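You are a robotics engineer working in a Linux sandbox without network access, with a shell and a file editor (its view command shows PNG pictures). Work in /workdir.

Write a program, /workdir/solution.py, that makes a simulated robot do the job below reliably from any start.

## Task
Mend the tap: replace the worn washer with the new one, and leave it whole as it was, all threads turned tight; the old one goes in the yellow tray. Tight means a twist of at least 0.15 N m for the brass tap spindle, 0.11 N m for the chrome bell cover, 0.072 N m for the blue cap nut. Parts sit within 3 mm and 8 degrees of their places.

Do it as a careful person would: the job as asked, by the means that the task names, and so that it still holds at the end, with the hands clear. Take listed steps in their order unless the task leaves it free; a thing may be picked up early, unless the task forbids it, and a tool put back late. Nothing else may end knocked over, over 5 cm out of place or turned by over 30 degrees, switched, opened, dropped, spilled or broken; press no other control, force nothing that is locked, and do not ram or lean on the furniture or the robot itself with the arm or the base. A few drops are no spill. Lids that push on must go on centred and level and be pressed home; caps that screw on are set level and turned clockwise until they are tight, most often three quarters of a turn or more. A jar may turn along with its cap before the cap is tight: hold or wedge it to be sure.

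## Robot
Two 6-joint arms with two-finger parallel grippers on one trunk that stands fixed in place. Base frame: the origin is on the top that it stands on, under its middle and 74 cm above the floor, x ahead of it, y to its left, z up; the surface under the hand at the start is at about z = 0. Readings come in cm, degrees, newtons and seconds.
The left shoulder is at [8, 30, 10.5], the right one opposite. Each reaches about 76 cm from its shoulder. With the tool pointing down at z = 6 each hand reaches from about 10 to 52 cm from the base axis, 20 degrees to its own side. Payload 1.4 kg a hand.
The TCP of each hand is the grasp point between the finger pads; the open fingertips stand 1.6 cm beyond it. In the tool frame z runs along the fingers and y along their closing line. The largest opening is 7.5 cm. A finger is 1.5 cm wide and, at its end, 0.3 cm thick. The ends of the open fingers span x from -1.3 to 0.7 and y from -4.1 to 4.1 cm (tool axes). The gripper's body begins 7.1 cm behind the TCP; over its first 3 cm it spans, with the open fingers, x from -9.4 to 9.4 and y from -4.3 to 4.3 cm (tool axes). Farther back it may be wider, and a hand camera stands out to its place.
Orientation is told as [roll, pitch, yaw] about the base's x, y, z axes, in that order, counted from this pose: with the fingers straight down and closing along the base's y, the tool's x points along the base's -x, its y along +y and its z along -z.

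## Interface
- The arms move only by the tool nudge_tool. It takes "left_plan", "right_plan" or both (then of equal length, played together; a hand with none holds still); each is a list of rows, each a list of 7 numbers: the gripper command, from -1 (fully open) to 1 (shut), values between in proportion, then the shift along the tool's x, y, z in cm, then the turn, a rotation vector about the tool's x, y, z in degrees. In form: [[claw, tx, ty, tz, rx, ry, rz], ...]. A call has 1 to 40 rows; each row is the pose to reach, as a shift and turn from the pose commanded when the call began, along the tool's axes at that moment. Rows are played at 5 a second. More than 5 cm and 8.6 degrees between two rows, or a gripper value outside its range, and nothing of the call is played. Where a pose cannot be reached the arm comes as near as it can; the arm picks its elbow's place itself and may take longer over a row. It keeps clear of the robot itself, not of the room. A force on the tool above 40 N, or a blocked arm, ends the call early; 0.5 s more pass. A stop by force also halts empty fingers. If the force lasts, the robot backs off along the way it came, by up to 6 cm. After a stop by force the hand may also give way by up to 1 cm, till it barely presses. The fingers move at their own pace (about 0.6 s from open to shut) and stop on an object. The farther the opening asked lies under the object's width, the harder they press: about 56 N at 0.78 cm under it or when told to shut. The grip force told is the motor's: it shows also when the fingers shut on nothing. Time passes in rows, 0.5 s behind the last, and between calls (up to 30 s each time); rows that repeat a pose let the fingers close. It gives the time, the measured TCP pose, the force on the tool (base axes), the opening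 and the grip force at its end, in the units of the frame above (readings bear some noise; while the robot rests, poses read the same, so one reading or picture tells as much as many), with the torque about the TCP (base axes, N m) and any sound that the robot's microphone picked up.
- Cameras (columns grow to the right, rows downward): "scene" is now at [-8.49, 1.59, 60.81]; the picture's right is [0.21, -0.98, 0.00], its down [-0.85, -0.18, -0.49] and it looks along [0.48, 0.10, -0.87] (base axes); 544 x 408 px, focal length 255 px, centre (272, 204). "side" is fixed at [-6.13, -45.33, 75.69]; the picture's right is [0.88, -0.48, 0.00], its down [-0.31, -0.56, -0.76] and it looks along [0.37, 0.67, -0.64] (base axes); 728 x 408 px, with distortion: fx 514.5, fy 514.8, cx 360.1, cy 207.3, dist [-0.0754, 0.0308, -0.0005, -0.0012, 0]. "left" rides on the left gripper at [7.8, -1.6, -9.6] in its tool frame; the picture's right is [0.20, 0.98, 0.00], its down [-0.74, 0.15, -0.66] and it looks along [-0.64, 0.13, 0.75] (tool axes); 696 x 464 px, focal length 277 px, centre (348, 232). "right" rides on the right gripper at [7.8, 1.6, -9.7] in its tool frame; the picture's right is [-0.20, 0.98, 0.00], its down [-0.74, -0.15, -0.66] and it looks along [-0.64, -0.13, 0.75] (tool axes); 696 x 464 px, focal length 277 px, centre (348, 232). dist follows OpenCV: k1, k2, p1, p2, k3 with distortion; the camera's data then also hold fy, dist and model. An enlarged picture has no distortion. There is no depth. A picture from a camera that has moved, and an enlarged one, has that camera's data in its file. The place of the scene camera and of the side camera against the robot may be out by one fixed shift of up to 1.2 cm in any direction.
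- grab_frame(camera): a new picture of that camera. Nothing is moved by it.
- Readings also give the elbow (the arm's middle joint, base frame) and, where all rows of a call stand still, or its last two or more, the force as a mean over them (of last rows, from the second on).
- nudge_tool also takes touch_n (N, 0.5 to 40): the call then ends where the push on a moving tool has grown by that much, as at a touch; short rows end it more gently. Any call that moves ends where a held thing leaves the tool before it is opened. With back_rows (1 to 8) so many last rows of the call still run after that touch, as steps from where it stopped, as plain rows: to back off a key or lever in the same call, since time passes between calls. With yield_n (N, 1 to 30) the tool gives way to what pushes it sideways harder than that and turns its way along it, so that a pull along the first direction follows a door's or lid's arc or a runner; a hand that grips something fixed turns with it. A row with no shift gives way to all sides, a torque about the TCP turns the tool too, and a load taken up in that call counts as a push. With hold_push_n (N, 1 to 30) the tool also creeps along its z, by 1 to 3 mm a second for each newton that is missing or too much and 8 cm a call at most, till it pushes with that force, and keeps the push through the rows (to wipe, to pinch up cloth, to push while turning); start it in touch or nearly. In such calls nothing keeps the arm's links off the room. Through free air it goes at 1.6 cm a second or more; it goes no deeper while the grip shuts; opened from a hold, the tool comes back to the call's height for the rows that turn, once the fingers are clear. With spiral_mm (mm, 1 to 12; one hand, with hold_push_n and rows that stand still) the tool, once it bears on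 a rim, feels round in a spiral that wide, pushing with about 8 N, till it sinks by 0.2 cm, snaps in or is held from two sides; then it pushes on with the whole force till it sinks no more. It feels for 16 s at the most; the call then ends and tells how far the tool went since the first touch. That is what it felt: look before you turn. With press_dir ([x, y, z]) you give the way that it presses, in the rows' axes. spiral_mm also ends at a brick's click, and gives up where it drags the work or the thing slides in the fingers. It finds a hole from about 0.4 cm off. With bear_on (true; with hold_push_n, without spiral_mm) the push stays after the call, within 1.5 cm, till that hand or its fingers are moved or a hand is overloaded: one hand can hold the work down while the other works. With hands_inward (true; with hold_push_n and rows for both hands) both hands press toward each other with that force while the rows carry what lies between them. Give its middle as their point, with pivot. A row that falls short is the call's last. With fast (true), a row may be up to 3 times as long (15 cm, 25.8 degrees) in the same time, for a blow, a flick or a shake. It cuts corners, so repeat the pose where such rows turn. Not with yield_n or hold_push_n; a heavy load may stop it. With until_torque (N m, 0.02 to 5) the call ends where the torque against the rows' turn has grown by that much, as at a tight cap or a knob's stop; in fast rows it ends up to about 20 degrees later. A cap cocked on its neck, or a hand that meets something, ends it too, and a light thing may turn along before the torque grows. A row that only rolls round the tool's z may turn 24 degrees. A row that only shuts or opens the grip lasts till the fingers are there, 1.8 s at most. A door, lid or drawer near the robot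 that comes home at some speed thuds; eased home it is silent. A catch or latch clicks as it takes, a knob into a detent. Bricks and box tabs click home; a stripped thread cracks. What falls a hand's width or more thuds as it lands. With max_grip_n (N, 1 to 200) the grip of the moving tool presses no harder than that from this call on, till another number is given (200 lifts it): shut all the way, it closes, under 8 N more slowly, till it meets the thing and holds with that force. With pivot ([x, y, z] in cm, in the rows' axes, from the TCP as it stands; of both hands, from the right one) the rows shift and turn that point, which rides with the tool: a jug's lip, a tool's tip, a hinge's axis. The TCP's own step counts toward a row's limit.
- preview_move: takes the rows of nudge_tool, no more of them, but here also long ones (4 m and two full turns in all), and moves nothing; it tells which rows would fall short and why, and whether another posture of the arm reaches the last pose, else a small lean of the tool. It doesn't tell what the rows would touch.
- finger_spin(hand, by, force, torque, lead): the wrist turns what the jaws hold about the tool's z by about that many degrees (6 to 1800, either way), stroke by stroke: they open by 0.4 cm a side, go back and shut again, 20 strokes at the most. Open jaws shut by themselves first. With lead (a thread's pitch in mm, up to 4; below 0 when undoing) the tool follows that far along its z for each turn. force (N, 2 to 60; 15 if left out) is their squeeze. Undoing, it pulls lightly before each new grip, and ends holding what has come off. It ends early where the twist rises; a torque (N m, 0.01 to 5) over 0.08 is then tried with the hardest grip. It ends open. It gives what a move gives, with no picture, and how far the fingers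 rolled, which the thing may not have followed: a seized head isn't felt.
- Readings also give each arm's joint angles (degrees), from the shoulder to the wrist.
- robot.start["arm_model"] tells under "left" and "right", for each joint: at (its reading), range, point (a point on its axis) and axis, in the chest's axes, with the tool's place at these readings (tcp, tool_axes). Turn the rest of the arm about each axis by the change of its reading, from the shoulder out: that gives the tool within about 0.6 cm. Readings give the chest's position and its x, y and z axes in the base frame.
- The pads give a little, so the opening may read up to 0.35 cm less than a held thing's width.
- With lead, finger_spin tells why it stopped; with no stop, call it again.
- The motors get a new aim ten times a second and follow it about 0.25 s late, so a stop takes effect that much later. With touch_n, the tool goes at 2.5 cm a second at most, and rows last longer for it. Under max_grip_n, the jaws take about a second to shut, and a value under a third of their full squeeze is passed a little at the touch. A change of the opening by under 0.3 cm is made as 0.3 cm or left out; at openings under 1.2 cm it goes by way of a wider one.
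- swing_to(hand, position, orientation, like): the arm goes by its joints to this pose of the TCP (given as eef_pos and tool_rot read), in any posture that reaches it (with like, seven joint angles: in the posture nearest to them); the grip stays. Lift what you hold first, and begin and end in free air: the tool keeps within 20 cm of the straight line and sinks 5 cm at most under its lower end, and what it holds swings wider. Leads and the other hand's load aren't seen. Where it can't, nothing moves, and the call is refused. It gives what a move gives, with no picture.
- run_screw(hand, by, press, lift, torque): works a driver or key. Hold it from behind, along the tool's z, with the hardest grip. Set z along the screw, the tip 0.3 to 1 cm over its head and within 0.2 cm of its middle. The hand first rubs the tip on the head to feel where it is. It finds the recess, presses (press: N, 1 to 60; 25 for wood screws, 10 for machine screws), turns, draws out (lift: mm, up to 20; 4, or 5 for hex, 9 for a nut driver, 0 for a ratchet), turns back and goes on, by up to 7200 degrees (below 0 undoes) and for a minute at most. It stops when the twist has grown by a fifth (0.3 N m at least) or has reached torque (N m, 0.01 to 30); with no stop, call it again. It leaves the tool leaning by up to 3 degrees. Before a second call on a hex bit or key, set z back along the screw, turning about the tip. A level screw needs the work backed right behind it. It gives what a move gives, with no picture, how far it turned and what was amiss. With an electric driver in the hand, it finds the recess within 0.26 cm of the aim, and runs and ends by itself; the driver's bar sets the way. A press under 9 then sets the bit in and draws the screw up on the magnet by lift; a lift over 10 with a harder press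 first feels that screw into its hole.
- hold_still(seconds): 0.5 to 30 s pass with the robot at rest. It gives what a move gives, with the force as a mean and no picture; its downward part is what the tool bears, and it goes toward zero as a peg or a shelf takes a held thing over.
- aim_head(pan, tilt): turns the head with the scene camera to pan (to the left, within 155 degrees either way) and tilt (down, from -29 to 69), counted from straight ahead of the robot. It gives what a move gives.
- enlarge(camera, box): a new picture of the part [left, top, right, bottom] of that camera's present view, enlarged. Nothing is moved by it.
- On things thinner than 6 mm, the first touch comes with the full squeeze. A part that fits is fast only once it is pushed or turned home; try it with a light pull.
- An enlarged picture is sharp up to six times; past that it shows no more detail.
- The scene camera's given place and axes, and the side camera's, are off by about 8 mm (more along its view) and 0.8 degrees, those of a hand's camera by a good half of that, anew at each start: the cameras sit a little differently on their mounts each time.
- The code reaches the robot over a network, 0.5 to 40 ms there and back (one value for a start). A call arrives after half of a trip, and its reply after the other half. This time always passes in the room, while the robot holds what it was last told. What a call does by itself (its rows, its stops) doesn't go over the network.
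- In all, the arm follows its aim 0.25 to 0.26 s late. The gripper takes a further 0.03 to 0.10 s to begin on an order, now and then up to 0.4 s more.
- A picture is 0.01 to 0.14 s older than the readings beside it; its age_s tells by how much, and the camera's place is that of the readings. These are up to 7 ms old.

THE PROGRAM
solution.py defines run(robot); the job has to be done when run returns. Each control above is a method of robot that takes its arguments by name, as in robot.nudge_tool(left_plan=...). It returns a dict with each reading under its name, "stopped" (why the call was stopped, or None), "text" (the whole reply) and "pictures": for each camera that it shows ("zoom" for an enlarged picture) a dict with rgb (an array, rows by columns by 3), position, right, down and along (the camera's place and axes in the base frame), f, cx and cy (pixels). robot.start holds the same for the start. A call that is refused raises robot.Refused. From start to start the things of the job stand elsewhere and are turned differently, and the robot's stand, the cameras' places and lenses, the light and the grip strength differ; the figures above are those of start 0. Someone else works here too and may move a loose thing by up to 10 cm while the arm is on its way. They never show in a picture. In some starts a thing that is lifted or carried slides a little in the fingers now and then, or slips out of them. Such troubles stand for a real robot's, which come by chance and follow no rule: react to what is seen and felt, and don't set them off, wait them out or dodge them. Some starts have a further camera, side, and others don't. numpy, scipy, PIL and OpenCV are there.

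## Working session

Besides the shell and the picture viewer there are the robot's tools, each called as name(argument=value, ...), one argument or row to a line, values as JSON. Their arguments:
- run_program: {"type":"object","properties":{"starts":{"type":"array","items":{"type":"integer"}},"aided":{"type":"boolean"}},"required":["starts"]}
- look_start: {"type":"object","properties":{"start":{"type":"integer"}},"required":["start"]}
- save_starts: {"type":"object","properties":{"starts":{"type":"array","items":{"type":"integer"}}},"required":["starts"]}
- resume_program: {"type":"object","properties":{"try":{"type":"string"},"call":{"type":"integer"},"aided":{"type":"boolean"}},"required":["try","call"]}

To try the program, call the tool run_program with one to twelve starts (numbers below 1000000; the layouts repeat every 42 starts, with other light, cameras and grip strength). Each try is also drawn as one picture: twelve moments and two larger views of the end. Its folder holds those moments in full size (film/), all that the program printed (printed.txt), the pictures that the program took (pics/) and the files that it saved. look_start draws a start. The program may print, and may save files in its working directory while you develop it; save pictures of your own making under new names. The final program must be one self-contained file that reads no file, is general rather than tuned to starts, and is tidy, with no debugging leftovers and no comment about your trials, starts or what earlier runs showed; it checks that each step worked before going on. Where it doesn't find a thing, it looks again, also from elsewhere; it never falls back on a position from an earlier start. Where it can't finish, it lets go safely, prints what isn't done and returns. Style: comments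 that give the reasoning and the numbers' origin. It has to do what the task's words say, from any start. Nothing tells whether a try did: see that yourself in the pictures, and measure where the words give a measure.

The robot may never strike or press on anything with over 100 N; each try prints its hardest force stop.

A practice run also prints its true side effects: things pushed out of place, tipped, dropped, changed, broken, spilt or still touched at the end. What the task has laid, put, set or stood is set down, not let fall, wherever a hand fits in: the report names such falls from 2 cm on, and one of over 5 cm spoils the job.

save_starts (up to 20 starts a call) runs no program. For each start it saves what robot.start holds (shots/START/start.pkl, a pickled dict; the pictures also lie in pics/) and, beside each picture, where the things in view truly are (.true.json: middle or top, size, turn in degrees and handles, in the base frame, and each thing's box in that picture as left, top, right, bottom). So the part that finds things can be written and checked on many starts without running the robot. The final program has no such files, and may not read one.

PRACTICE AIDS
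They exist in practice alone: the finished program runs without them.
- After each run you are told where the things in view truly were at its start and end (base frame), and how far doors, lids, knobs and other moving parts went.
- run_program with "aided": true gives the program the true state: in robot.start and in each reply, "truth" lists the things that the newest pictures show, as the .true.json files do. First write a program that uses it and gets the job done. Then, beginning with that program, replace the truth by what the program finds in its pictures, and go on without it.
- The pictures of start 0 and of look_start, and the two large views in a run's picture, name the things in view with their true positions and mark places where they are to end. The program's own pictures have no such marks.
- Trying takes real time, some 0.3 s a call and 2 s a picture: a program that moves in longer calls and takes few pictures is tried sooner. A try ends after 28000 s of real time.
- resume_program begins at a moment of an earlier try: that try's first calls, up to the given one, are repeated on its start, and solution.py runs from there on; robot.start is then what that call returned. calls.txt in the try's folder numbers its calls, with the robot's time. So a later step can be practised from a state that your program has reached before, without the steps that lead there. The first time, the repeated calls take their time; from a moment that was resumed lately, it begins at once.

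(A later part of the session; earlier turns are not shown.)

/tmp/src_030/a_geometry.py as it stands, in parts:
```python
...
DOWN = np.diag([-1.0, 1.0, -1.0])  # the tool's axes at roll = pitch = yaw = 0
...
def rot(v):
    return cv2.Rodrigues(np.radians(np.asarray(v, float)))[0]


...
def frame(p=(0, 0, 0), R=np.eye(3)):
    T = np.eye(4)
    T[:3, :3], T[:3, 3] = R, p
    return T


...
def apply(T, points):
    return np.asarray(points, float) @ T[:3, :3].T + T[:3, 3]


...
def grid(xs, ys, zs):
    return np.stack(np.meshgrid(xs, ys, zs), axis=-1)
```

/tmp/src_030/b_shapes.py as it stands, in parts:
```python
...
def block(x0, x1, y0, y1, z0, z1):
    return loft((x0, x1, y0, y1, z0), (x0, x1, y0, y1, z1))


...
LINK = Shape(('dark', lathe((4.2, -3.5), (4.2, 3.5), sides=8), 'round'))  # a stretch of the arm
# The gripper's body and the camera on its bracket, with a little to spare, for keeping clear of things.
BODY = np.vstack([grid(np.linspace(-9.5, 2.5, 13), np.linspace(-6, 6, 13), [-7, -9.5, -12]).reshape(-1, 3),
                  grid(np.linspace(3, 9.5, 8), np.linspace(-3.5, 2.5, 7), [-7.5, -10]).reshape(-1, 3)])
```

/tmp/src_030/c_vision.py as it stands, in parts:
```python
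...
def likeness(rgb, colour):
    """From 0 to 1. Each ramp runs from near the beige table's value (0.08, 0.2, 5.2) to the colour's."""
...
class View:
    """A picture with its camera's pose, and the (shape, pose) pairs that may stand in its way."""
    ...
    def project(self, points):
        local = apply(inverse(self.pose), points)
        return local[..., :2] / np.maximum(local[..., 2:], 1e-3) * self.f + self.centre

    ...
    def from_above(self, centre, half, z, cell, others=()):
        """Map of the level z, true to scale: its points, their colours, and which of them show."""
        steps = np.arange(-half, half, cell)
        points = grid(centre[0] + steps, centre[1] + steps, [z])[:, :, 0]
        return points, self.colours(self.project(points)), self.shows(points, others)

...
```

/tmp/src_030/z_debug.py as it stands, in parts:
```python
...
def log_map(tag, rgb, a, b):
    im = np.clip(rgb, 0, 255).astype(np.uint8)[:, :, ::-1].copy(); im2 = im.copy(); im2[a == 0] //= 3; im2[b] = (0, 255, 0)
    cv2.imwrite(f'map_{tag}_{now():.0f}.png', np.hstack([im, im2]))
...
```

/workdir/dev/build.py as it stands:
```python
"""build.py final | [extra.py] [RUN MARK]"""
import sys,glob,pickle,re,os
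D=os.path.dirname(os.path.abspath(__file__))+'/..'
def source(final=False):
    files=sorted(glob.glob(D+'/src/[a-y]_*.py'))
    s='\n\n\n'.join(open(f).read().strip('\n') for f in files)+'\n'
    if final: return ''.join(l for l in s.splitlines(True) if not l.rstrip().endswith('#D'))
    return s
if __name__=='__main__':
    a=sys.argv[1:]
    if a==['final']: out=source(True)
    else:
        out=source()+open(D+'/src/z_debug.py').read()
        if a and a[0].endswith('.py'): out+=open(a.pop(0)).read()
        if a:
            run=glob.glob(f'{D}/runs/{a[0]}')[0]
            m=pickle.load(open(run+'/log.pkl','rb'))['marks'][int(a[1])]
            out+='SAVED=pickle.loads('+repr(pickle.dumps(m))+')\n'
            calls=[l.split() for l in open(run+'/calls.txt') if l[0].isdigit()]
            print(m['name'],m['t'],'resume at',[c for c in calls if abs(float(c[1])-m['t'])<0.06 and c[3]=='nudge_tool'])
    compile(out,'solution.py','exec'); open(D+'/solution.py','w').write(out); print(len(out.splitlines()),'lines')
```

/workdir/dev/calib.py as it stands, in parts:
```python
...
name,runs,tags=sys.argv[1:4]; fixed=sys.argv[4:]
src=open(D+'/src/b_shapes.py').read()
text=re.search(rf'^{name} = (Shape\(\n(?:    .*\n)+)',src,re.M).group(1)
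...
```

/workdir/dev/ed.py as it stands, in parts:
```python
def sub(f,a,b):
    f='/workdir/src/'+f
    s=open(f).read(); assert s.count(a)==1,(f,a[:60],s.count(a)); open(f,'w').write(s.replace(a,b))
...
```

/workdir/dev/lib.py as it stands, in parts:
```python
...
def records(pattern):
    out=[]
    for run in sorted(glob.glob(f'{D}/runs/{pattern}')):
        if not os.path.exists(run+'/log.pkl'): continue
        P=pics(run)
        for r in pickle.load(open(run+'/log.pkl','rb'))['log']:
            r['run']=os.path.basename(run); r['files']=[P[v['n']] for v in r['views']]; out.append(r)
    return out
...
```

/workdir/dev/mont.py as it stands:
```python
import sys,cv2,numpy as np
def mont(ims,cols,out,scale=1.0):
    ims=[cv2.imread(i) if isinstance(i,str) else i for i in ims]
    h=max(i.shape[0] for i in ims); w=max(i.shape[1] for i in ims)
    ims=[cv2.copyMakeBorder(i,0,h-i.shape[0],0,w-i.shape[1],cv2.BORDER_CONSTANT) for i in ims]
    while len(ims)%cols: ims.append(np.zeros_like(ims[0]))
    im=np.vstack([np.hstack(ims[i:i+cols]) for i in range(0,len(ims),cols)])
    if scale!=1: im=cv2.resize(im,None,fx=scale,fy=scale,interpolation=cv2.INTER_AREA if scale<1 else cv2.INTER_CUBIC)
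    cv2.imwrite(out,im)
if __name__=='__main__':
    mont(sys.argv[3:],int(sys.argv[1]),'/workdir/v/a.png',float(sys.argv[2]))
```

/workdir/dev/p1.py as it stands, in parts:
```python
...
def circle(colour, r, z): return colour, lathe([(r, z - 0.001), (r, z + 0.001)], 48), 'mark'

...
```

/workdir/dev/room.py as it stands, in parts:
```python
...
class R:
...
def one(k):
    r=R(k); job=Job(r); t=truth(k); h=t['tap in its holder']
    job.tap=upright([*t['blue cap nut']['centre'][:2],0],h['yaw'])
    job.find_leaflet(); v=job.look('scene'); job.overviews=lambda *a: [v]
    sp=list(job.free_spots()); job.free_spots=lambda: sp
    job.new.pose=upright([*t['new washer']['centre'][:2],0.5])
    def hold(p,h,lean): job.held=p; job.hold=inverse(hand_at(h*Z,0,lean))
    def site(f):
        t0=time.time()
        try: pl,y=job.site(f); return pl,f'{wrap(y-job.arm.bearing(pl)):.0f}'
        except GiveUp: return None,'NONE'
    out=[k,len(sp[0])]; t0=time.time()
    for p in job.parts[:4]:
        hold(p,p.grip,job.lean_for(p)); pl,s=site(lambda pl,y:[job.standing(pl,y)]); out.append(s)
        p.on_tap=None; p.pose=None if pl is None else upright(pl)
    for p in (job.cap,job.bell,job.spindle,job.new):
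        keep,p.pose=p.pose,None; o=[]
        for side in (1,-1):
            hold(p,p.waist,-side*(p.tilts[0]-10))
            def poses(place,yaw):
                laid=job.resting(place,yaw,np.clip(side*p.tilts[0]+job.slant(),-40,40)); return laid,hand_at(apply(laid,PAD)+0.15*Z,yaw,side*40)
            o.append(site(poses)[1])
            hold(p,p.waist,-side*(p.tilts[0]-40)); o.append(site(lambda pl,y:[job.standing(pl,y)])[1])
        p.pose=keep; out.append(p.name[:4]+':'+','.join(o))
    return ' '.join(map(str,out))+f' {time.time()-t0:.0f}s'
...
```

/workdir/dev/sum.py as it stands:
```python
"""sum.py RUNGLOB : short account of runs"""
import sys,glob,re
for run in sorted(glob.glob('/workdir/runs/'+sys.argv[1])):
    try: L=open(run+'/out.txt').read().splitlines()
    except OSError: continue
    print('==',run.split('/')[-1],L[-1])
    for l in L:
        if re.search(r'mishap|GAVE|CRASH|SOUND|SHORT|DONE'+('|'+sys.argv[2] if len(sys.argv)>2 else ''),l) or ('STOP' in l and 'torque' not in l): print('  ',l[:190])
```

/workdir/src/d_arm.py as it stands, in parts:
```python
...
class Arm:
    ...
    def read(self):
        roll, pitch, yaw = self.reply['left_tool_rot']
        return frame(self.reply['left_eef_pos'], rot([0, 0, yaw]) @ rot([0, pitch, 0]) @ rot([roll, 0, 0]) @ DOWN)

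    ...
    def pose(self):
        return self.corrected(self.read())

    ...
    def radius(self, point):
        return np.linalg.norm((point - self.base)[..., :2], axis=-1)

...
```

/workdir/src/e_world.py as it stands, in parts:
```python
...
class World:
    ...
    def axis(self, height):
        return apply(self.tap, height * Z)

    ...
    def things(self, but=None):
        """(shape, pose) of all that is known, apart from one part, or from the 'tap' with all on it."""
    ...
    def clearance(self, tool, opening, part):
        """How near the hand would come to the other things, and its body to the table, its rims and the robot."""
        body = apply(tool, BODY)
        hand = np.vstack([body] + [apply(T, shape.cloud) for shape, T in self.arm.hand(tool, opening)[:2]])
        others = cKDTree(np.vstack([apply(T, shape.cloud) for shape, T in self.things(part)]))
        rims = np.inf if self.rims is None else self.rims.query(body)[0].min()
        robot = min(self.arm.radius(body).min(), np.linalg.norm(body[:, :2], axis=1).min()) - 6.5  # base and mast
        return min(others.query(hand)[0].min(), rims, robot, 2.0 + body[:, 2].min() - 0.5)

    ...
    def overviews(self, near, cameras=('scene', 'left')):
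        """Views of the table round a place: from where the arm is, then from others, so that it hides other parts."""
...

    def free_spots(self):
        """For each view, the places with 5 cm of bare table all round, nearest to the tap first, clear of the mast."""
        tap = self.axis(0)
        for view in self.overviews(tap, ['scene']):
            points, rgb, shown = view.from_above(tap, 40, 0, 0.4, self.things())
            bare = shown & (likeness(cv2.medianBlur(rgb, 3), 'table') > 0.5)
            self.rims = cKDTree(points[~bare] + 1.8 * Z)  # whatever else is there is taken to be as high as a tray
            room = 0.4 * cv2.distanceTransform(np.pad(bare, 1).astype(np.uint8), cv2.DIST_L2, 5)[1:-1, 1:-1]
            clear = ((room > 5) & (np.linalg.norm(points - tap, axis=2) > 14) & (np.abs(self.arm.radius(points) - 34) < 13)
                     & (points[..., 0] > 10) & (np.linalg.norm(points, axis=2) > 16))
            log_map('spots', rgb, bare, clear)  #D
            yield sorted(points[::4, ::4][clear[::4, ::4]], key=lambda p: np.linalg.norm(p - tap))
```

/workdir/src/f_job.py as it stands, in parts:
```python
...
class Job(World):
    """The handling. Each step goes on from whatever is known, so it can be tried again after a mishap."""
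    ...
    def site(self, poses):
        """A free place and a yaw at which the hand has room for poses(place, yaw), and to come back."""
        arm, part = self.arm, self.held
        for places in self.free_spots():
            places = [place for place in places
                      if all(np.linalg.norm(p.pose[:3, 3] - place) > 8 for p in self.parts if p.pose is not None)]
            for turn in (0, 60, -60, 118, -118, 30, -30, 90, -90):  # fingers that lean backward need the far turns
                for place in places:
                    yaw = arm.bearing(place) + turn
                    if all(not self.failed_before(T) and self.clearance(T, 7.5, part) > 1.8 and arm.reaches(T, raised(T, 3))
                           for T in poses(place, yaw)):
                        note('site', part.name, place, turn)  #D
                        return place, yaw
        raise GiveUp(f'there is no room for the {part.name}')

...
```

View /workdir/v/a.png

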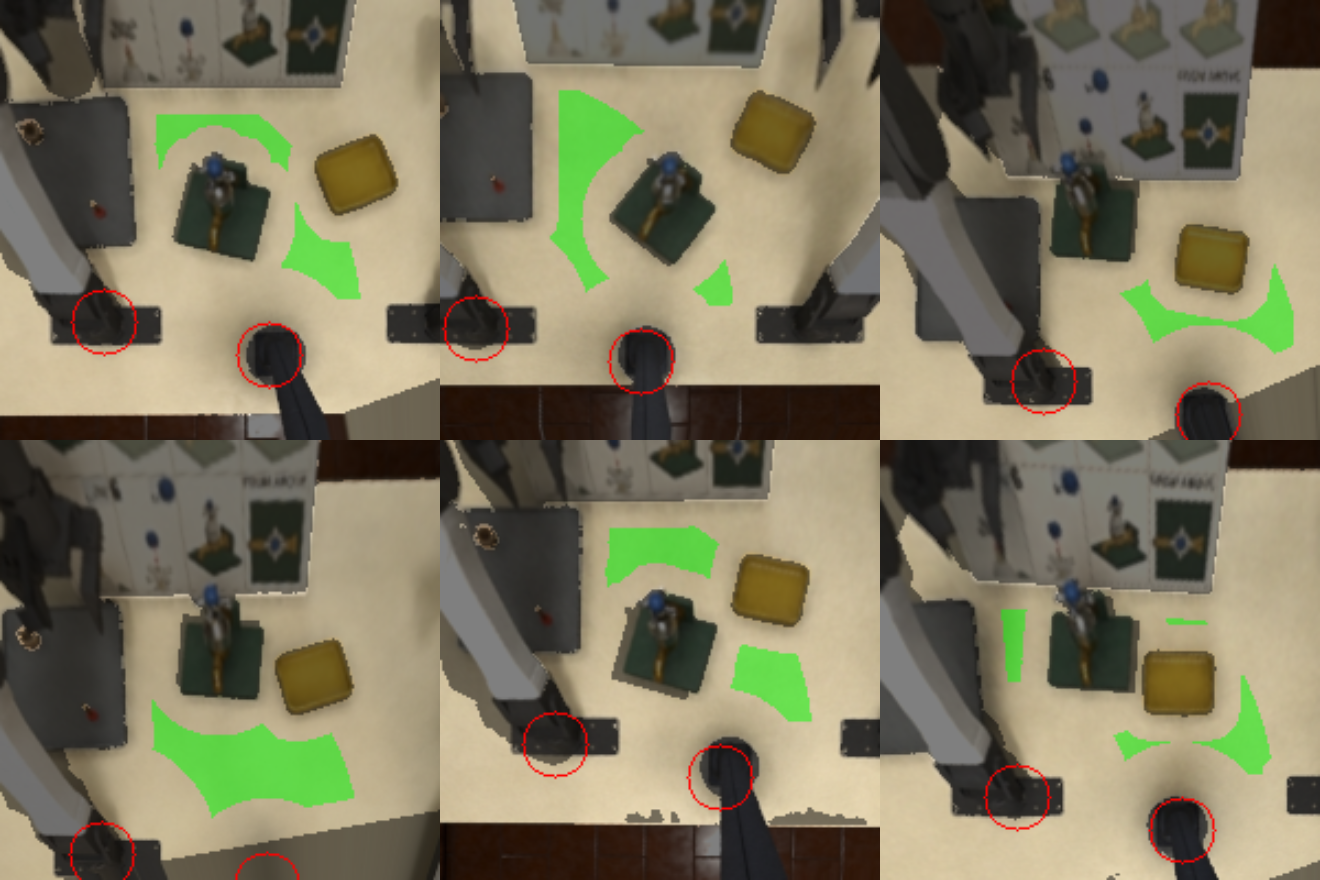

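```bash
cd /workdir/dev; python3 - <<'E'
from room import *
ims=[]
for k in (0,2,4,5,6,7,9):
    r=R(k); 
    if 'side' not in r.start['pictures']: continue
    job=Job(r); p=r.start['pictures']['side']
    for hand in ('left','right'):
        roll,pitch,yaw=r.start[hand+'_tool_rot']; T=frame(r.start[hand+'_eef_pos'],rot([0,0,yaw])@rot([0,pitch,0])@rot([roll,0,0])@DOWN)
        v=View(p); im=cv2.resize(np.asarray(p['rgb'])[:,:,::-1],None,fx=4,fy=4,interpolation=cv2.INTER_CUBIC)
        im=np.clip(255*(im/255.)**0.55,0,255).astype(np.uint8)
        B=BODY[(BODY[:,2]==-7)|(BODY[:,2]==-7.5)]
        for q in v.project(apply(T,B)): cv2.circle(im,tuple((q*4+2).astype(int)),2,(0,0,255),-1)
        c=(v.project(apply(T,[0,0,-7]))*4).astype(int); im=cv2.copyMakeBorder(im,300,300,300,300,0)
        ims.append(im[c[1]:c[1]+600,c[0]:c[0]+600])
    if len(ims)>=4: break
mont(ims,2,D+'/v/a.png',1)
E
```

```text
(no output)
```

View /workdir/v/a.png

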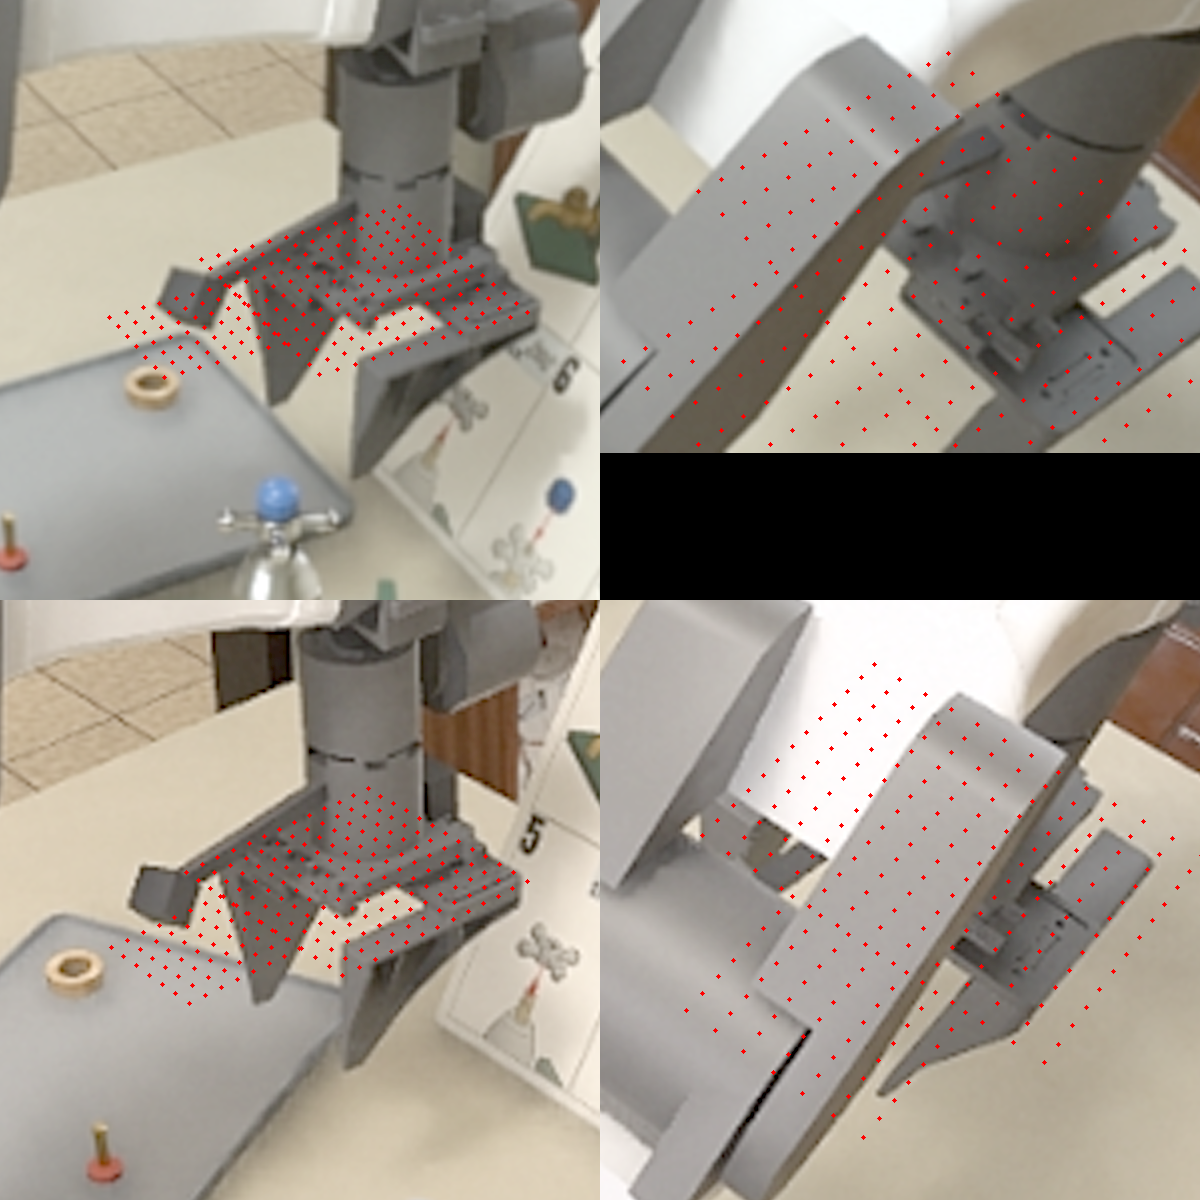

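```bash
cd /workdir; python3 - <<'E'
import sys; sys.path.insert(0,'dev')
from ed import *
block('b_shapes.py',"# The gripper's body and the camera",None,'''# The gripper's plate, its motor, and the camera on its bracket, for keeping clear of things.
BODY = np.vstack([grid(np.linspace(x0, x1, 11), np.linspace(y0, y1, 9), zs).reshape(-1, 3) for x0, x1, y0, y1, zs in (
    (-9.5, 4, -4.6, 4.6, [-7, -9]), (-3.5, 3.5, -3.5, 3.5, [-12, -15]), (4, 9.5, -3.5, 1, [-7.8, -11]))])
''')
block('e_world.py',"    def free_spots(self)",None,'''    def free_spots(self):
        """Lists of places on the bare table, nearest to the tap first: for each view the roomy ones, then tighter ones."""
        tap, bare = self.axis(0), False
        for view in self.overviews(tap, ['scene']):
            points, rgb, shown = view.from_above(tap, 40, 0, 0.4, self.things())
            bare = bare | (shown & (likeness(cv2.medianBlur(rgb, 3), 'table') > 0.5))
            self.rims = cKDTree(points[~bare] + 1.8 * Z)  # whatever else is there is taken to be as high as a tray
            room = 0.4 * cv2.distanceTransform(np.pad(bare, 1).astype(np.uint8), cv2.DIST_L2, 5)[1:-1, 1:-1]
            # Room to spare: from any rim, the reach's ends, the robot's stand, its mast, the tap and the other parts.
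            apart = [(0, 16), (tap, 14)] + [(p.pose[:3, 3], 8) for p in self.parts if p.pose is not None]
            spare = np.min([room - 5, 13 - np.abs(self.arm.radius(points) - 34), points[..., 0] - 10]
                           + [np.linalg.norm(points - place, axis=2) - least for place, least in apart], axis=0)
            log_map('spots', rgb, bare, spare > 0)  #D
            points, spare = points[::4, ::4], spare[::4, ::4]
            for chosen in (spare > 0, (spare > -2.5) & (spare <= 0)):
                yield sorted(points[chosen], key=lambda p: np.linalg.norm(p - tap))
''')
sub('f_job.py','''            places = [place for place in places
                      if all(np.linalg.norm(p.pose[:3, 3] - place) > 8 for p in self.parts if p.pose is not None)]
''','')
sub('e_world.py',"- 6.5  # base and mast","- 7.0  # base and mast")
s=open('dev/room.py').read()
s=s.replace("    sp=list(job.free_spots()); job.free_spots=lambda: sp\n","    sp=list(job.free_spots())\n")
open('dev/room.py','w').write(s)
E
cd dev; OMP_NUM_THREADS=1 timeout 570 python3 room.py > /tmp/room.txt; grep NONE /tmp/room.txt; awk '{print $NF}' /tmp/room.txt | tr '\n' ' '
```

```text
8 115 0 0 0 0 cap :0,-118,-118,0 bell:0,118,118,0 spin:0,118,-90,0 new :0,-118,NONE,0 37s
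15s 20s 25s 14s 16s 31s 22s 24s 37s 21s 19s 27s 14s 20s 11s 17s 17s 16s 21s 19s 27s 17s 20s 23s 17s 19s 21s 25s 34s 30s 18s 22s 18s 29s 13s 30s 24s 25s 25s 16s 18s 
```

```bash
cd /workdir; python3 dev/build.py dev/x2.py
```

```text
1752 lines
```

run_program(
  starts=[0,2,3,6],
  aided=true,
)

```text
start 0: the program ran to its end; ended at 643 s after 412 calls; force stops 0; side effects: none; picture: runs/033_start0/film.png
truly, at the start (base frame, cm): tap in its holder middle [33.4, 23.3, 3.6], turned -120.0 degrees; new washer middle [26.0, 40.5, 2.2], turned -91.0 degrees; chrome cross handle middle [33.5, 23.2, 12.7], turned -120.0 degrees; chrome bell cover middle [33.5, 23.2, 8.6], turned -120.0 degrees; blue cap nut middle [33.5, 23.2, 14.2], turned -120.0 degrees; canilla scrap top [30.4, -5.0, 0.4], turned -107.0 degrees; tap leaflet middle [58.0, 18.8, 13.3], turned -91.0 degrees; grey parts tray middle [33.1, 45.4, 0.9], turned -91.0 degrees; yellow tray middle [30.4, -5.0, 0.9], turned -107.0 degrees
truly, at the end (base frame, cm): 
Trying again: injected drop.
Trying again: injected drop.
Trying again: injected drop.
Trying again: injected drop.
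Giving up: the spindle is nowhere to be seen. Not done: fit the spindle; fit the bell cover; fit the handle; fit the cap nut; take the hand away.

start 2: the program ran to its end; ended at 190 s after 113 calls; force stops 0; side effects: none; picture: runs/033_start2/film.png
truly, at the start (base frame, cm): tap in its holder middle [31.1, 11.5, 3.6], turned -95.0 degrees; new washer middle [31.2, 37.5, 2.2], turned -67.0 degrees; chrome cross handle middle [31.2, 11.5, 12.7], turned -95.0 degrees; chrome bell cover middle [31.2, 11.5, 8.6], turned -95.0 degrees; blue cap nut middle [31.2, 11.5, 14.2], turned -95.0 degrees; canilla scrap top [39.3, -14.3, 0.4], turned -65.0 degrees; yellow tray middle [39.3, -14.3, 0.9], turned -65.0 degrees; grey parts tray middle [35.7, 44.9, 0.9], turned -67.0 degrees; tap leaflet middle [63.5, 14.5, 13.3], turned -90.0 degrees
truly, at the end (base frame, cm): tap in its holder middle [31.1, 11.5, 3.6], turned -95.0 degrees; new washer middle [31.2, 37.5, 2.2], turned -67.0 degrees; chrome cross handle middle [31.2, 11.5, 12.7], turned -95.0 degrees; chrome bell cover middle [31.2, 11.5, 8.6], turned -95.0 degrees; blue cap nut middle [29.9, 5.9, 2.4], turned -47.0 degrees; canilla scrap top [39.3, -14.3, 0.4], turned -65.0 degrees; grey parts tray middle [35.7, 44.9, 0.9], turned -67.0 degrees; yellow tray middle [39.3, -14.3, 0.9], turned -65.0 degrees; tap leaflet middle [63.5, 14.5, 13.3], turned -90.0 degrees
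Trying again: injected drop.
Giving up: the cap nut is nowhere to be seen. Not done: take off the cap nut; take off the handle; take off the bell cover; take off the spindle; put the worn washer in the yellow tray; fit the new washer; fit the spindle; fit the bell cover; fit the handle; fit the cap nut; take the hand away.

start 3: the program ran to its end; ended at 717 s after 430 calls; force stops 0; side effects: none; picture: runs/033_start3/film.png
truly, at the start (base frame, cm): tap in its holder middle [24.5, 9.0, 3.6], turned -104.0 degrees; new washer middle [25.8, 30.6, 2.2], turned -87.0 degrees; chrome cross handle middle [24.6, 8.9, 12.7], turned -104.0 degrees; brass tap spindle middle [24.6, 8.9, 10.2], turned -104.0 degrees; chrome bell cover middle [24.6, 8.9, 8.6], turned -104.0 degrees; blue cap nut middle [24.6, 8.9, 14.2], turned -104.0 degrees; canilla scrap top [31.7, -14.4, 0.4], turned -68.0 degrees; grey parts tray middle [32.5, 36.0, 0.9], turned -87.0 degrees; yellow tray middle [31.7, -14.4, 0.9], turned -68.0 degrees; tap leaflet middle [57.6, 8.9, 13.3], turned -90.0 degrees
truly, at the end (base frame, cm): 
Trying again: injected drop.
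Trying again: injected drop.
Trying again: stopped in row 4 (left hand): the held thing left the tool; the commanded pose is now the measured one.
Trying again: a place is out of reach.
Trying again: injected drop.
Giving up: the worn washer is nowhere to be seen. Not done: put the worn washer in the yellow tray; fit the new washer; fit the spindle; fit the bell cover; fit the handle; fit the cap nut; take the hand away.

start 6: the program ran to its end; ended at 838 s after 490 calls; force stops 0; side effects: none; picture: runs/033_start6/film.png
truly, at the start (base frame, cm): tap in its holder middle [29.1, 15.6, 3.6], turned -96.0 degrees; new washer middle [22.1, 43.1, 2.2], turned -89.0 degrees; chrome cross handle middle [29.3, 15.6, 12.7], turned -96.0 degrees; brass tap spindle middle [29.3, 15.6, 10.2], turned -96.0 degrees; chrome bell cover middle [29.3, 15.6, 8.6], turned -96.0 degrees; blue cap nut middle [29.3, 15.6, 14.2], turned -96.0 degrees; canilla scrap top [34.0, -2.9, 0.4], turned -55.0 degrees; tap leaflet middle [53.6, 20.3, 13.3], turned -90.0 degrees; grey parts tray middle [29.0, 48.1, 0.9], turned -89.0 degrees; yellow tray middle [34.0, -2.9, 0.9], turned -55.0 degrees
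truly, at the end (base frame, cm): tap in its holder middle [29.1, 15.6, 3.6], turned -96.0 degrees; new washer middle [29.3, 15.5, 7.3], turned -160.0 degrees; chrome cross handle middle [19.9, -5.0, 0.6], turned 158.0 degrees; brass tap spindle middle [29.3, 15.6, 10.2], turned -37.0 degrees; chrome bell cover middle [15.2, 4.6, 2.4], turned -84.0 degrees; blue cap nut middle [23.3, 4.3, 0.9], turned -102.0 degrees; worn washer middle [33.4, -2.3, 2.1], turned -113.0 degrees; canilla scrap top [34.2, -2.8, 0.4], turned -57.0 degrees; grey parts tray middle [29.0, 48.1, 0.9], turned -90.0 degrees; tap leaflet middle [54.1, 20.3, 13.3], turned -90.0 degrees; yellow tray middle [34.2, -2.8, 0.9], turned -57.0 degrees
Trying again: injected drop.
Trying again: injected drop.
Trying again: the bell cover does not come to rest on the ground.
Trying again: injected drop.
Trying again: injected drop.
Trying again: the hand did not get to its place.
Trying again: the hand did not get to its place.
Trying again: the hand did not get to its place.
Trying again: the hand did not get to its place.
Trying again: the hand did not get to its place.
Trying again: the hand did not get to its place.
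Trying again: the hand did not get to its place.
Giving up: the hand did not get to its place. Not done: fit the bell cover; fit the handle; fit the cap nut; take the hand away.
```

```bash
cd /workdir; python3 dev/sum.py '033*' 'DROPPED|TRUE|site|stood|suspects' | cut -c1-210 | grep -v "MARK.*injected\|SOUND"
```

```text
== 033_start0  642.8 cpu 109.6
     22.4 suspects new washer scene []
     22.4 suspects new washer left [(array([26.62, 39.8 ]), 16.7)]
     22.4    TRUE new washer ([26.0, 40.5, 2.2], 0, -91.0)
    153.7 site cap nut [27.91  9.95  0.  ] 0
    156.3 DROPPED cap nut 8 13 [27.5   9.58 10.39]
    158.7 suspects cap nut scene [(array([27.1 ,  9.78]), 50.6)]
    158.7    TRUE cap nut ([26.5, 10.3, 0.9], 0, -98.0)
    172.0 site cap nut [19.91  6.75  0.  ] 0
    182.3 stood 0.31 11.7
    198.8 site handle [35.92  8.41  0.  ] 0
    201.5 DROPPED handle 8 13 [36.11  8.49 10.3 ]
    204.1 suspects handle scene [(array([37.51,  5.49]), 30.7), (array([46.71,  5.89]), 12.7), (array([47.51, 16.89]), 7.6), (array([42.11, 15.29]), 7.3), (array([25.91, -1.31]), 6.5)]
    204.1    TRUE handle ([37.7, 6.0, 0.6], 180, 152.0)
    216.0 site handle [21.52 14.81  0.  ] 0
    227.0 stood 0.35 11.38
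    312.9 site bell cover [40.75 10.05  0.  ] 0
    321.9 stood 0.43 12.1
    419.6 site spindle [32.75  6.84  0.  ] 0
    428.4 stood 0.22 10.35
    445.1 DROPPED worn washer 5 11 [30.5   8.16  9.53]
    447.8 suspects worn washer scene [(array([47.3 , 21.36]), 17.8), (array([31.1 , 14.16]), 16.0), (array([ 8.7 , 20.76]), 11.2), (array([ 4.7 , -3.64]), 9.8), (array([25.3 , 33.96]), 9.1)]
    447.8    TRUE worn washer None
    478.3 stood 0.22 12.86
    549.5 DROPPED spindle 9 11 [34.32 22.82 10.18]
    553.8 suspects spindle scene [(array([35.32, -1.98]), 6.0), (array([29.12, -0.18]), 5.9)]
    553.8 suspects spindle left [(array([29.92, -0.18]), 6.5), (array([34.52, -1.38]), 5.8)]
    570.2 suspects spindle scene [(array([35.32, -1.98]), 6.0), (array([29.12, -0.18]), 6.0)]
    570.2 suspects spindle left [(array([38.12, 12.62]), 3.7)]
    583.3 suspects spindle scene [(array([29.12, -0.38]), 6.1), (array([35.32, -1.98]), 6.1)]
    583.3 suspects spindle left [(array([28.72, -0.78]), 5.8)]
    595.2 suspects spindle scene [(array([28.92, -0.38]), 6.1), (array([35.32, -1.98]), 6.1)]
    595.2 suspects spindle left [(array([29.32,  0.22]), 6.6), (array([35.12, -1.58]), 5.6), (array([39.12, 15.02]), 0.5)]
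    613.8 suspects spindle scene [(array([35.32, -1.98]), 6.1), (array([29.12, -0.38]), 6.0)]
    613.8 suspects spindle left []
    626.1 suspects spindle scene [(array([32.92, -1.78]), 8.4)]
    626.1 suspects spindle left [(array([28.32, -1.18]), 7.0), (array([36.12, -3.98]), 3.7)]
    626.1    TRUE spindle ([33.5, 23.2, 10.2], 0, -120.0)
    626.1 GAVE UP the spindle is nowhere to be seen
== 033_start2  190.1 cpu 19.13
     23.0 suspects new washer scene [(array([31.79, 36.99]), 9.9)]
     23.0    TRUE new washer ([31.2, 37.5, 2.2], 0, -67.0)
    155.9 site cap nut [37.92 -1.83  0.  ] 0
    157.5 DROPPED cap nut 2 13 [33.87  6.88 16.1 ]
    160.0 suspects cap nut scene []
    160.0 suspects cap nut left []
    163.9 suspects cap nut scene []
    163.9 suspects cap nut left []
    168.5 suspects cap nut scene []
    168.5 suspects cap nut left []
    171.8 suspects cap nut scene []
    171.8 suspects cap nut left []
    176.4 suspects cap nut scene []
    176.4 suspects cap nut left []
    182.0 suspects cap nut scene []
    182.0 suspects cap nut left []
    182.0    TRUE cap nut ([29.9, 5.9, 2.4], 90, -47.0)
    182.0 GAVE UP the cap nut is nowhere to be seen
== 033_start3  716.6 cpu 202.38
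     28.1 suspects new washer scene [(array([24.99, 31.  ]), 12.9)]
     28.1    TRUE new washer ([25.8, 30.6, 2.2], 0, -87.0)
    161.5 site cap nut [17.81 -3.31  0.  ] 0
    170.7 stood 0.84 12.39
    185.8 site handle [40.25 -1.64  0.  ] 0
    188.4 DROPPED handle 7 13 [40.16 -1.91 13.05]
    190.9 suspects handle scene [(array([45.16, -4.31]), 25.7), (array([46.36,  3.29]), 10.9), (array([46.16,  9.69]), 9.9), (array([34.76, 13.29]), 7.1), (array([30.96, -6.71]), 6.4)]
    190.9    TRUE handle ([24.5, 8.8, 15.2], 0, -94.0)
    204.3 site handle [ 17.85 -12.84   0.  ] 0
    213.4 stood 2.23 37.82
    297.1 site bell cover [35.42 -0.03  0.  ] 60
    307.1 stood 0.18 11.24
    403.6 site spindle [24.16 -3.36  0.  ] 0
    406.0 DROPPED spindle 6 9 [24.15 -3.68  4.86]
    408.9 suspects spindle scene [(array([19.95, -1.88]), 14.7), (array([ 27.15, -10.68]), 9.9), (array([ 30.55, -19.08]), 7.1), (array([ 35.35, -15.28]), 5.9)]
    408.9    TRUE spindle ([24.6, 8.9, 10.2], 0, -104.0)
    439.2 STOP stopped in row 4 (left hand): the held thing left the tool; the commanded pose is now the measured one
    440.3 MARK 7 mishap stopped in row 4 (left hand): the held thing left the tool; the commanded pose is now the measured one
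    443.4 suspects spindle scene [(array([20.  , -3.31]), 10.4), (array([ 26.8 , -11.11]), 7.4), (array([ 30.6 , -19.31]), 6.6), (array([ 36.4 , -16.91]), 5.4)]
    443.4    TRUE spindle ([24.6, 8.9, 10.2], 0, -104.0)
    459.7 site spindle [12.96 12.64  0.  ] -118
    459.7 MARK 8 mishap a place is out of reach
    466.0 suspects spindle scene [(array([ 27.81, -11.4 ]), 11.6), (array([ 30.61, -19.  ]), 7.6), (array([ 35.81, -17.  ]), 7.4), (array([17.41,  0.2 ]), 0.9)]
    466.0 suspects spindle left [(array([ 27.41, -10.6 ]), 12.1), (array([33.41, -8.6 ]), 10.0), (array([ 32.21, -21.4 ]), 8.3), (array([ 38.61, -18.8 ]), 8.2), (array([21.41, -4.  ]), 7.7)]
    495.2 suspects spindle scene [(array([20.01, -2.4 ]), 15.4), (array([ 27.01, -10.6 ]), 10.1), (array([33.61, -8.4 ]), 9.0), (array([ 37.01, -16.8 ]), 6.9), (array([ 30.61, -19.4 ]), 6.9)]
    495.2    TRUE spindle ([24.6, 8.9, 10.2], 0, -104.0)
    511.4 site spindle [ 9.76 11.04  0.  ] 60
    526.2 site spindle [40.16  7.84  0.  ] 118
    541.0 stood 1.04 -59.69
    560.6 DROPPED worn washer 2 9 [25.74  3.29  9.69]
    563.3 suspects worn washer scene [(array([35.94, 14.49]), 25.8), (array([ 7.34, 21.09]), 11.6), (array([  8.34, -20.91]), 9.8), (array([42.14, -3.71]), 9.4), (array([32.54, 25.49]), 6.5)]
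    563.3 suspects worn washer left [(array([  8.34, -26.71]), 7.7), (array([46.54,  9.29]), 4.0), (array([  8.54, -21.91]), 3.1), (array([46.54,  1.69]), 2.2)]
    586.1 suspects worn washer scene [(array([ 7.34, 21.09]), 11.7), (array([  8.34, -20.91]), 9.9), (array([35.74, 25.89]), 7.7), (array([20.14, 25.09]), 5.7), (array([  7.94, -26.71]), 5.5)]
    586.1 suspects worn washer left [(array([44.94, 29.09]), 7.4), (array([36.34, 27.09]), 5.4), (array([29.54, 16.29]), 4.6), (array([36.34,  2.89]), 3.2), (array([21.94, 18.29]), 2.1)]
    611.5 suspects worn washer scene [(array([28.54, -1.51]), 29.9), (array([23.14, -3.31]), 28.2), (array([18.14, 20.29]), 20.4), (array([ 36.14, -11.71]), 14.8), (array([43.54, -2.31]), 12.3)
    611.5 suspects worn washer left [(array([ 2.74, -5.91]), 7.5), (array([  0.14, -11.11]), 6.9), (array([  6.54, -21.31]), 4.3), (array([24.94, 24.69]), 4.3), (array([ -4.26, -14.91]), 4.0)]
    635.7 suspects worn washer scene [(array([36.54,  5.89]), 12.0), (array([ 7.34, 21.09]), 11.7), (array([40.54,  3.29]), 11.7), (array([27.54, 30.69]), 11.2), (array([34.54, 27.69]), 11.0)]
    635.7 suspects worn washer left [(array([ 0.94, -6.31]), 11.5), (array([  7.54, -26.71]), 7.7), (array([31.94, 25.49]), 5.9), (array([  7.34, -20.51]), 3.4), (array([5.94, 0.49]), 3.1)]
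    660.1 suspects worn washer scene [(array([ 7.34, 21.09]), 11.6), (array([  8.34, -20.91]), 9.8), (array([  7.94, -26.71]), 5.6), (array([20.14, 25.09]), 5.6), (array([4.14, 4.29]), 5.1)]
    660.1 suspects worn washer left [(array([28.74, 17.09]), 6.5), (array([20.94, 18.89]), 6.2), (array([35.74,  4.09]), 3.4), (array([21.74, 26.09]), 1.7), (array([26.94, 26.09]), 0.8)]
    687.2 suspects worn washer scene [(array([29.14, -1.71]), 31.9), (array([13.94, 18.29]), 19.5), (array([ 37.94, -10.71]), 15.6), (array([35.94, -5.71]), 12.7), (array([45.54, -1.11]), 10.6)
    687.2 suspects worn washer left [(array([ 1.14, -9.51]), 6.7), (array([ 2.74, -6.71]), 6.3), (array([24.34, 24.69]), 5.6), (array([ -4.26, -14.91]), 5.1), (array([19.94, 24.69]), 4.5)]
    687.2    TRUE worn washer None
    687.2 GAVE UP the worn washer is nowhere to be seen
== 033_start6  837.9 cpu 129.06
     23.1 suspects new washer scene [(array([22.61, 42.8 ]), 8.2)]
     23.1    TRUE new washer ([22.1, 43.1, 2.2], 0, -89.0)
    155.2 site cap nut [23.55  2.87  0.  ] 0
    164.2 stood 0.22 12.17
    178.7 site handle [17.17  9.3   0.  ] 0
    181.0 DROPPED handle 6 13 [17.28  9.18 16.04]
    183.4 suspects handle scene [(array([18.68,  9.98]), 30.1), (array([21.08, 28.78]), 17.7), (array([ 8.28, 20.98]), 15.8), (array([ 5.88, -0.82]), 12.9), (array([23.28,  6.18]), 10.2)]
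    183.4    TRUE handle ([19.3, 10.2, 0.6], 0, -112.0)
    198.6 site handle [20.37 -5.1   0.  ] 0
    209.3 stood 0.35 12.14
    294.1 site bell cover [29.94 30.04  0.  ] 0
    296.5 DROPPED bell cover 7 13 [30.13 29.85 13.24]
    299.0 suspects bell cover scene [(array([36.13, 46.65]), 20.9), (array([28.73, 36.85]), 15.5), (array([32.13, 36.85]), 15.4), (array([41.93, 10.85]), 14.7), (array([19.33, 36.65]), 12.7)]
    299.0    TRUE bell cover ([41.2, 12.1, 2.0], 112, -97.0)
    331.7 site bell cover [ 15.54 -11.56   0.  ] 90
    352.9 site bell cover [17.14  7.64  0.  ] 0
    359.2 SHORT time_s: 359.2 left_eef_pos: [16.31, 8.45, 5.02] left_tool_rot: [-0.7, -41.9, -64.6] left_contact_force: [-0.5, 0.3, -0.1] left_moment: [0.05, 0.05, 0.02] left_grip_width: 4.28 l
    360.8 SHORT time_s: 360.8 left_eef_pos: [16.2, 8.6, 4.41] left_tool_rot: [-0.6, -40.8, -64.6] left_contact_force: [-0.5, 0.8, -2.7] left_moment: [-0.04, -0.04, 0.03] left_grip_width: 4.28 l
    361.5 SHORT time_s: 361.5 left_eef_pos: [16.19, 8.59, 4.41] left_tool_rot: [-0.6, -40.8, -64.6] left_contact_force: [-0.2, 0.1, -1.6] left_moment: [-0.03, 0.01, 0.04] left_grip_width: 4.28 
    362.4 SHORT time_s: 362.4 left_eef_pos: [16.2, 8.59, 4.42] left_tool_rot: [-0.6, -40.8, -64.6] left_contact_force: [-1.4, 0.3, 0.2] left_moment: [-0.01, 0.03, -0.03] left_grip_width: 4.28 l
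    362.4 MARK 6 mishap the bell cover does not come to rest on the ground
    366.3 site bell cover [15.54  4.44  0.  ] 0
    374.9 stood 2.85 41.62
    471.8 site spindle [ 26.74 -11.54   0.  ] 0
    474.6 DROPPED spindle 9 13 [ 26.63 -11.42   7.87]
    477.4 suspects spindle scene [(array([26.23, -2.42]), 11.8), (array([34.03, -8.22]), 11.6), (array([31.83, -1.02]), 9.0), (array([39.23, -4.62]), 7.9)]
    477.4    TRUE spindle ([24.1, -0.6, 0.9], 99, 38.0)
    493.1 site spindle [ 15.54 -14.74   0.  ] 0
    512.7 site spindle [ 26.74 -11.54   0.  ] -118
    526.2 stood 1.28 -59.0
    553.5 stood 1.14 12.43
    736.7 DROPPED bell cover 3 12 [15.78  4.55 16.02]
    739.2 suspects bell cover scene [(array([16.78,  4.75]), 32.9), (array([20.38, 22.15]), 20.6), (array([ 8.38, 21.15]), 16.0), (array([ 5.78, -1.25]), 15.2), (array([5.38, 2.55]), 13.9)]
    739.2 suspects bell cover left [(array([16.78,  3.35]), 39.8), (array([ 6.38, -0.45]), 18.4), (array([21.18,  8.35]), 16.3), (array([ 2.18, -5.65]), 15.5), (array([ 10.78, -21.85]), 11.8)]
    739.2    TRUE bell cover ([15.2, 4.6, 2.4], 0, -84.0)
    796.9 SHORT time_s: 796.9 left_eef_pos: [13.02, -21.86, 12.25] left_tool_rot: [2.0, 25.4, 161.2] left_contact_force: [-1.3, -5.0, 1.5] left_moment: [0.07, 0.01, 0.0] left_grip_width: 5.96 l
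    796.9 MARK 14 mishap the hand did not get to its place
    801.7 SHORT time_s: 801.7 left_eef_pos: [13.06, -21.87, 12.41] left_tool_rot: [2.2, 25.5, 160.6] left_contact_force: [-0.2, 0.5, 0.5] left_moment: [0.01, 0.0, 0.03] left_grip_width: 5.96 le
    801.7 MARK 15 mishap the hand did not get to its place
    806.5 SHORT time_s: 806.5 left_eef_pos: [12.85, -21.85, 12.39] left_tool_rot: [2.3, 25.8, 160.9] left_contact_force: [0.6, 4.7, -1.2] left_moment: [-0.03, 0.0, -0.01] left_grip_width: 5.96 
    806.5 MARK 16 mishap the hand did not get to its place
    811.5 SHORT time_s: 811.5 left_eef_pos: [12.84, -21.83, 12.39] left_tool_rot: [2.2, 25.7, 160.8] left_contact_force: [-0.7, -4.1, 1.4] left_moment: [0.01, -0.08, 0.03] left_grip_width: 5.96
    811.5 MARK 17 mishap the hand did not get to its place
    816.5 SHORT time_s: 816.5 left_eef_pos: [12.9, -21.64, 11.51] left_tool_rot: [1.3, 25.2, 160.3] left_contact_force: [-0.2, -1.0, 0.2] left_moment: [0.01, -0.02, 0.02] left_grip_width: 5.96 
    816.5 MARK 18 mishap the hand did not get to its place
    821.4 SHORT time_s: 821.4 left_eef_pos: [13.0, -21.86, 12.35] left_tool_rot: [1.8, 25.6, 160.7] left_contact_force: [-0.7, -1.2, 0.7] left_moment: [0.01, 0.0, 0.03] left_grip_width: 5.96 le
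    821.4 MARK 19 mishap the hand did not get to its place
    826.7 SHORT time_s: 826.7 left_eef_pos: [12.97, -21.85, 12.15] left_tool_rot: [1.5, 25.4, 160.6] left_contact_force: [0.2, -0.2, 0.5] left_moment: [0.02, -0.02, -0.04] left_grip_width: 5.96
    826.7 MARK 20 mishap the hand did not get to its place
    826.7 GAVE UP the hand did not get to its place
```

```bash
cd /workdir; ls runs/033_start0/film | tail -4; python3 - <<'E'
import sys; sys.path.insert(0,'dev')
from lib import *
ims=[]
for run,t in (('033_start0',553.8),('033_start2',160.0),('033_start3',563.3)):
    rs=[r for r in records(run) if r['tag']=='suspects' and r['t']>=t-0.1]
    for r in (rs[0],rs[2],rs[7]): ims.append(cv2.imread(r['files'][0]+'.png'))
mont([cv2.resize(i,(600,430)) for i in ims],3,D+'/v/a.png',1)
E
```

```text
08_442s.png
09_527s.png
10_583s.png
11_643s.png
```

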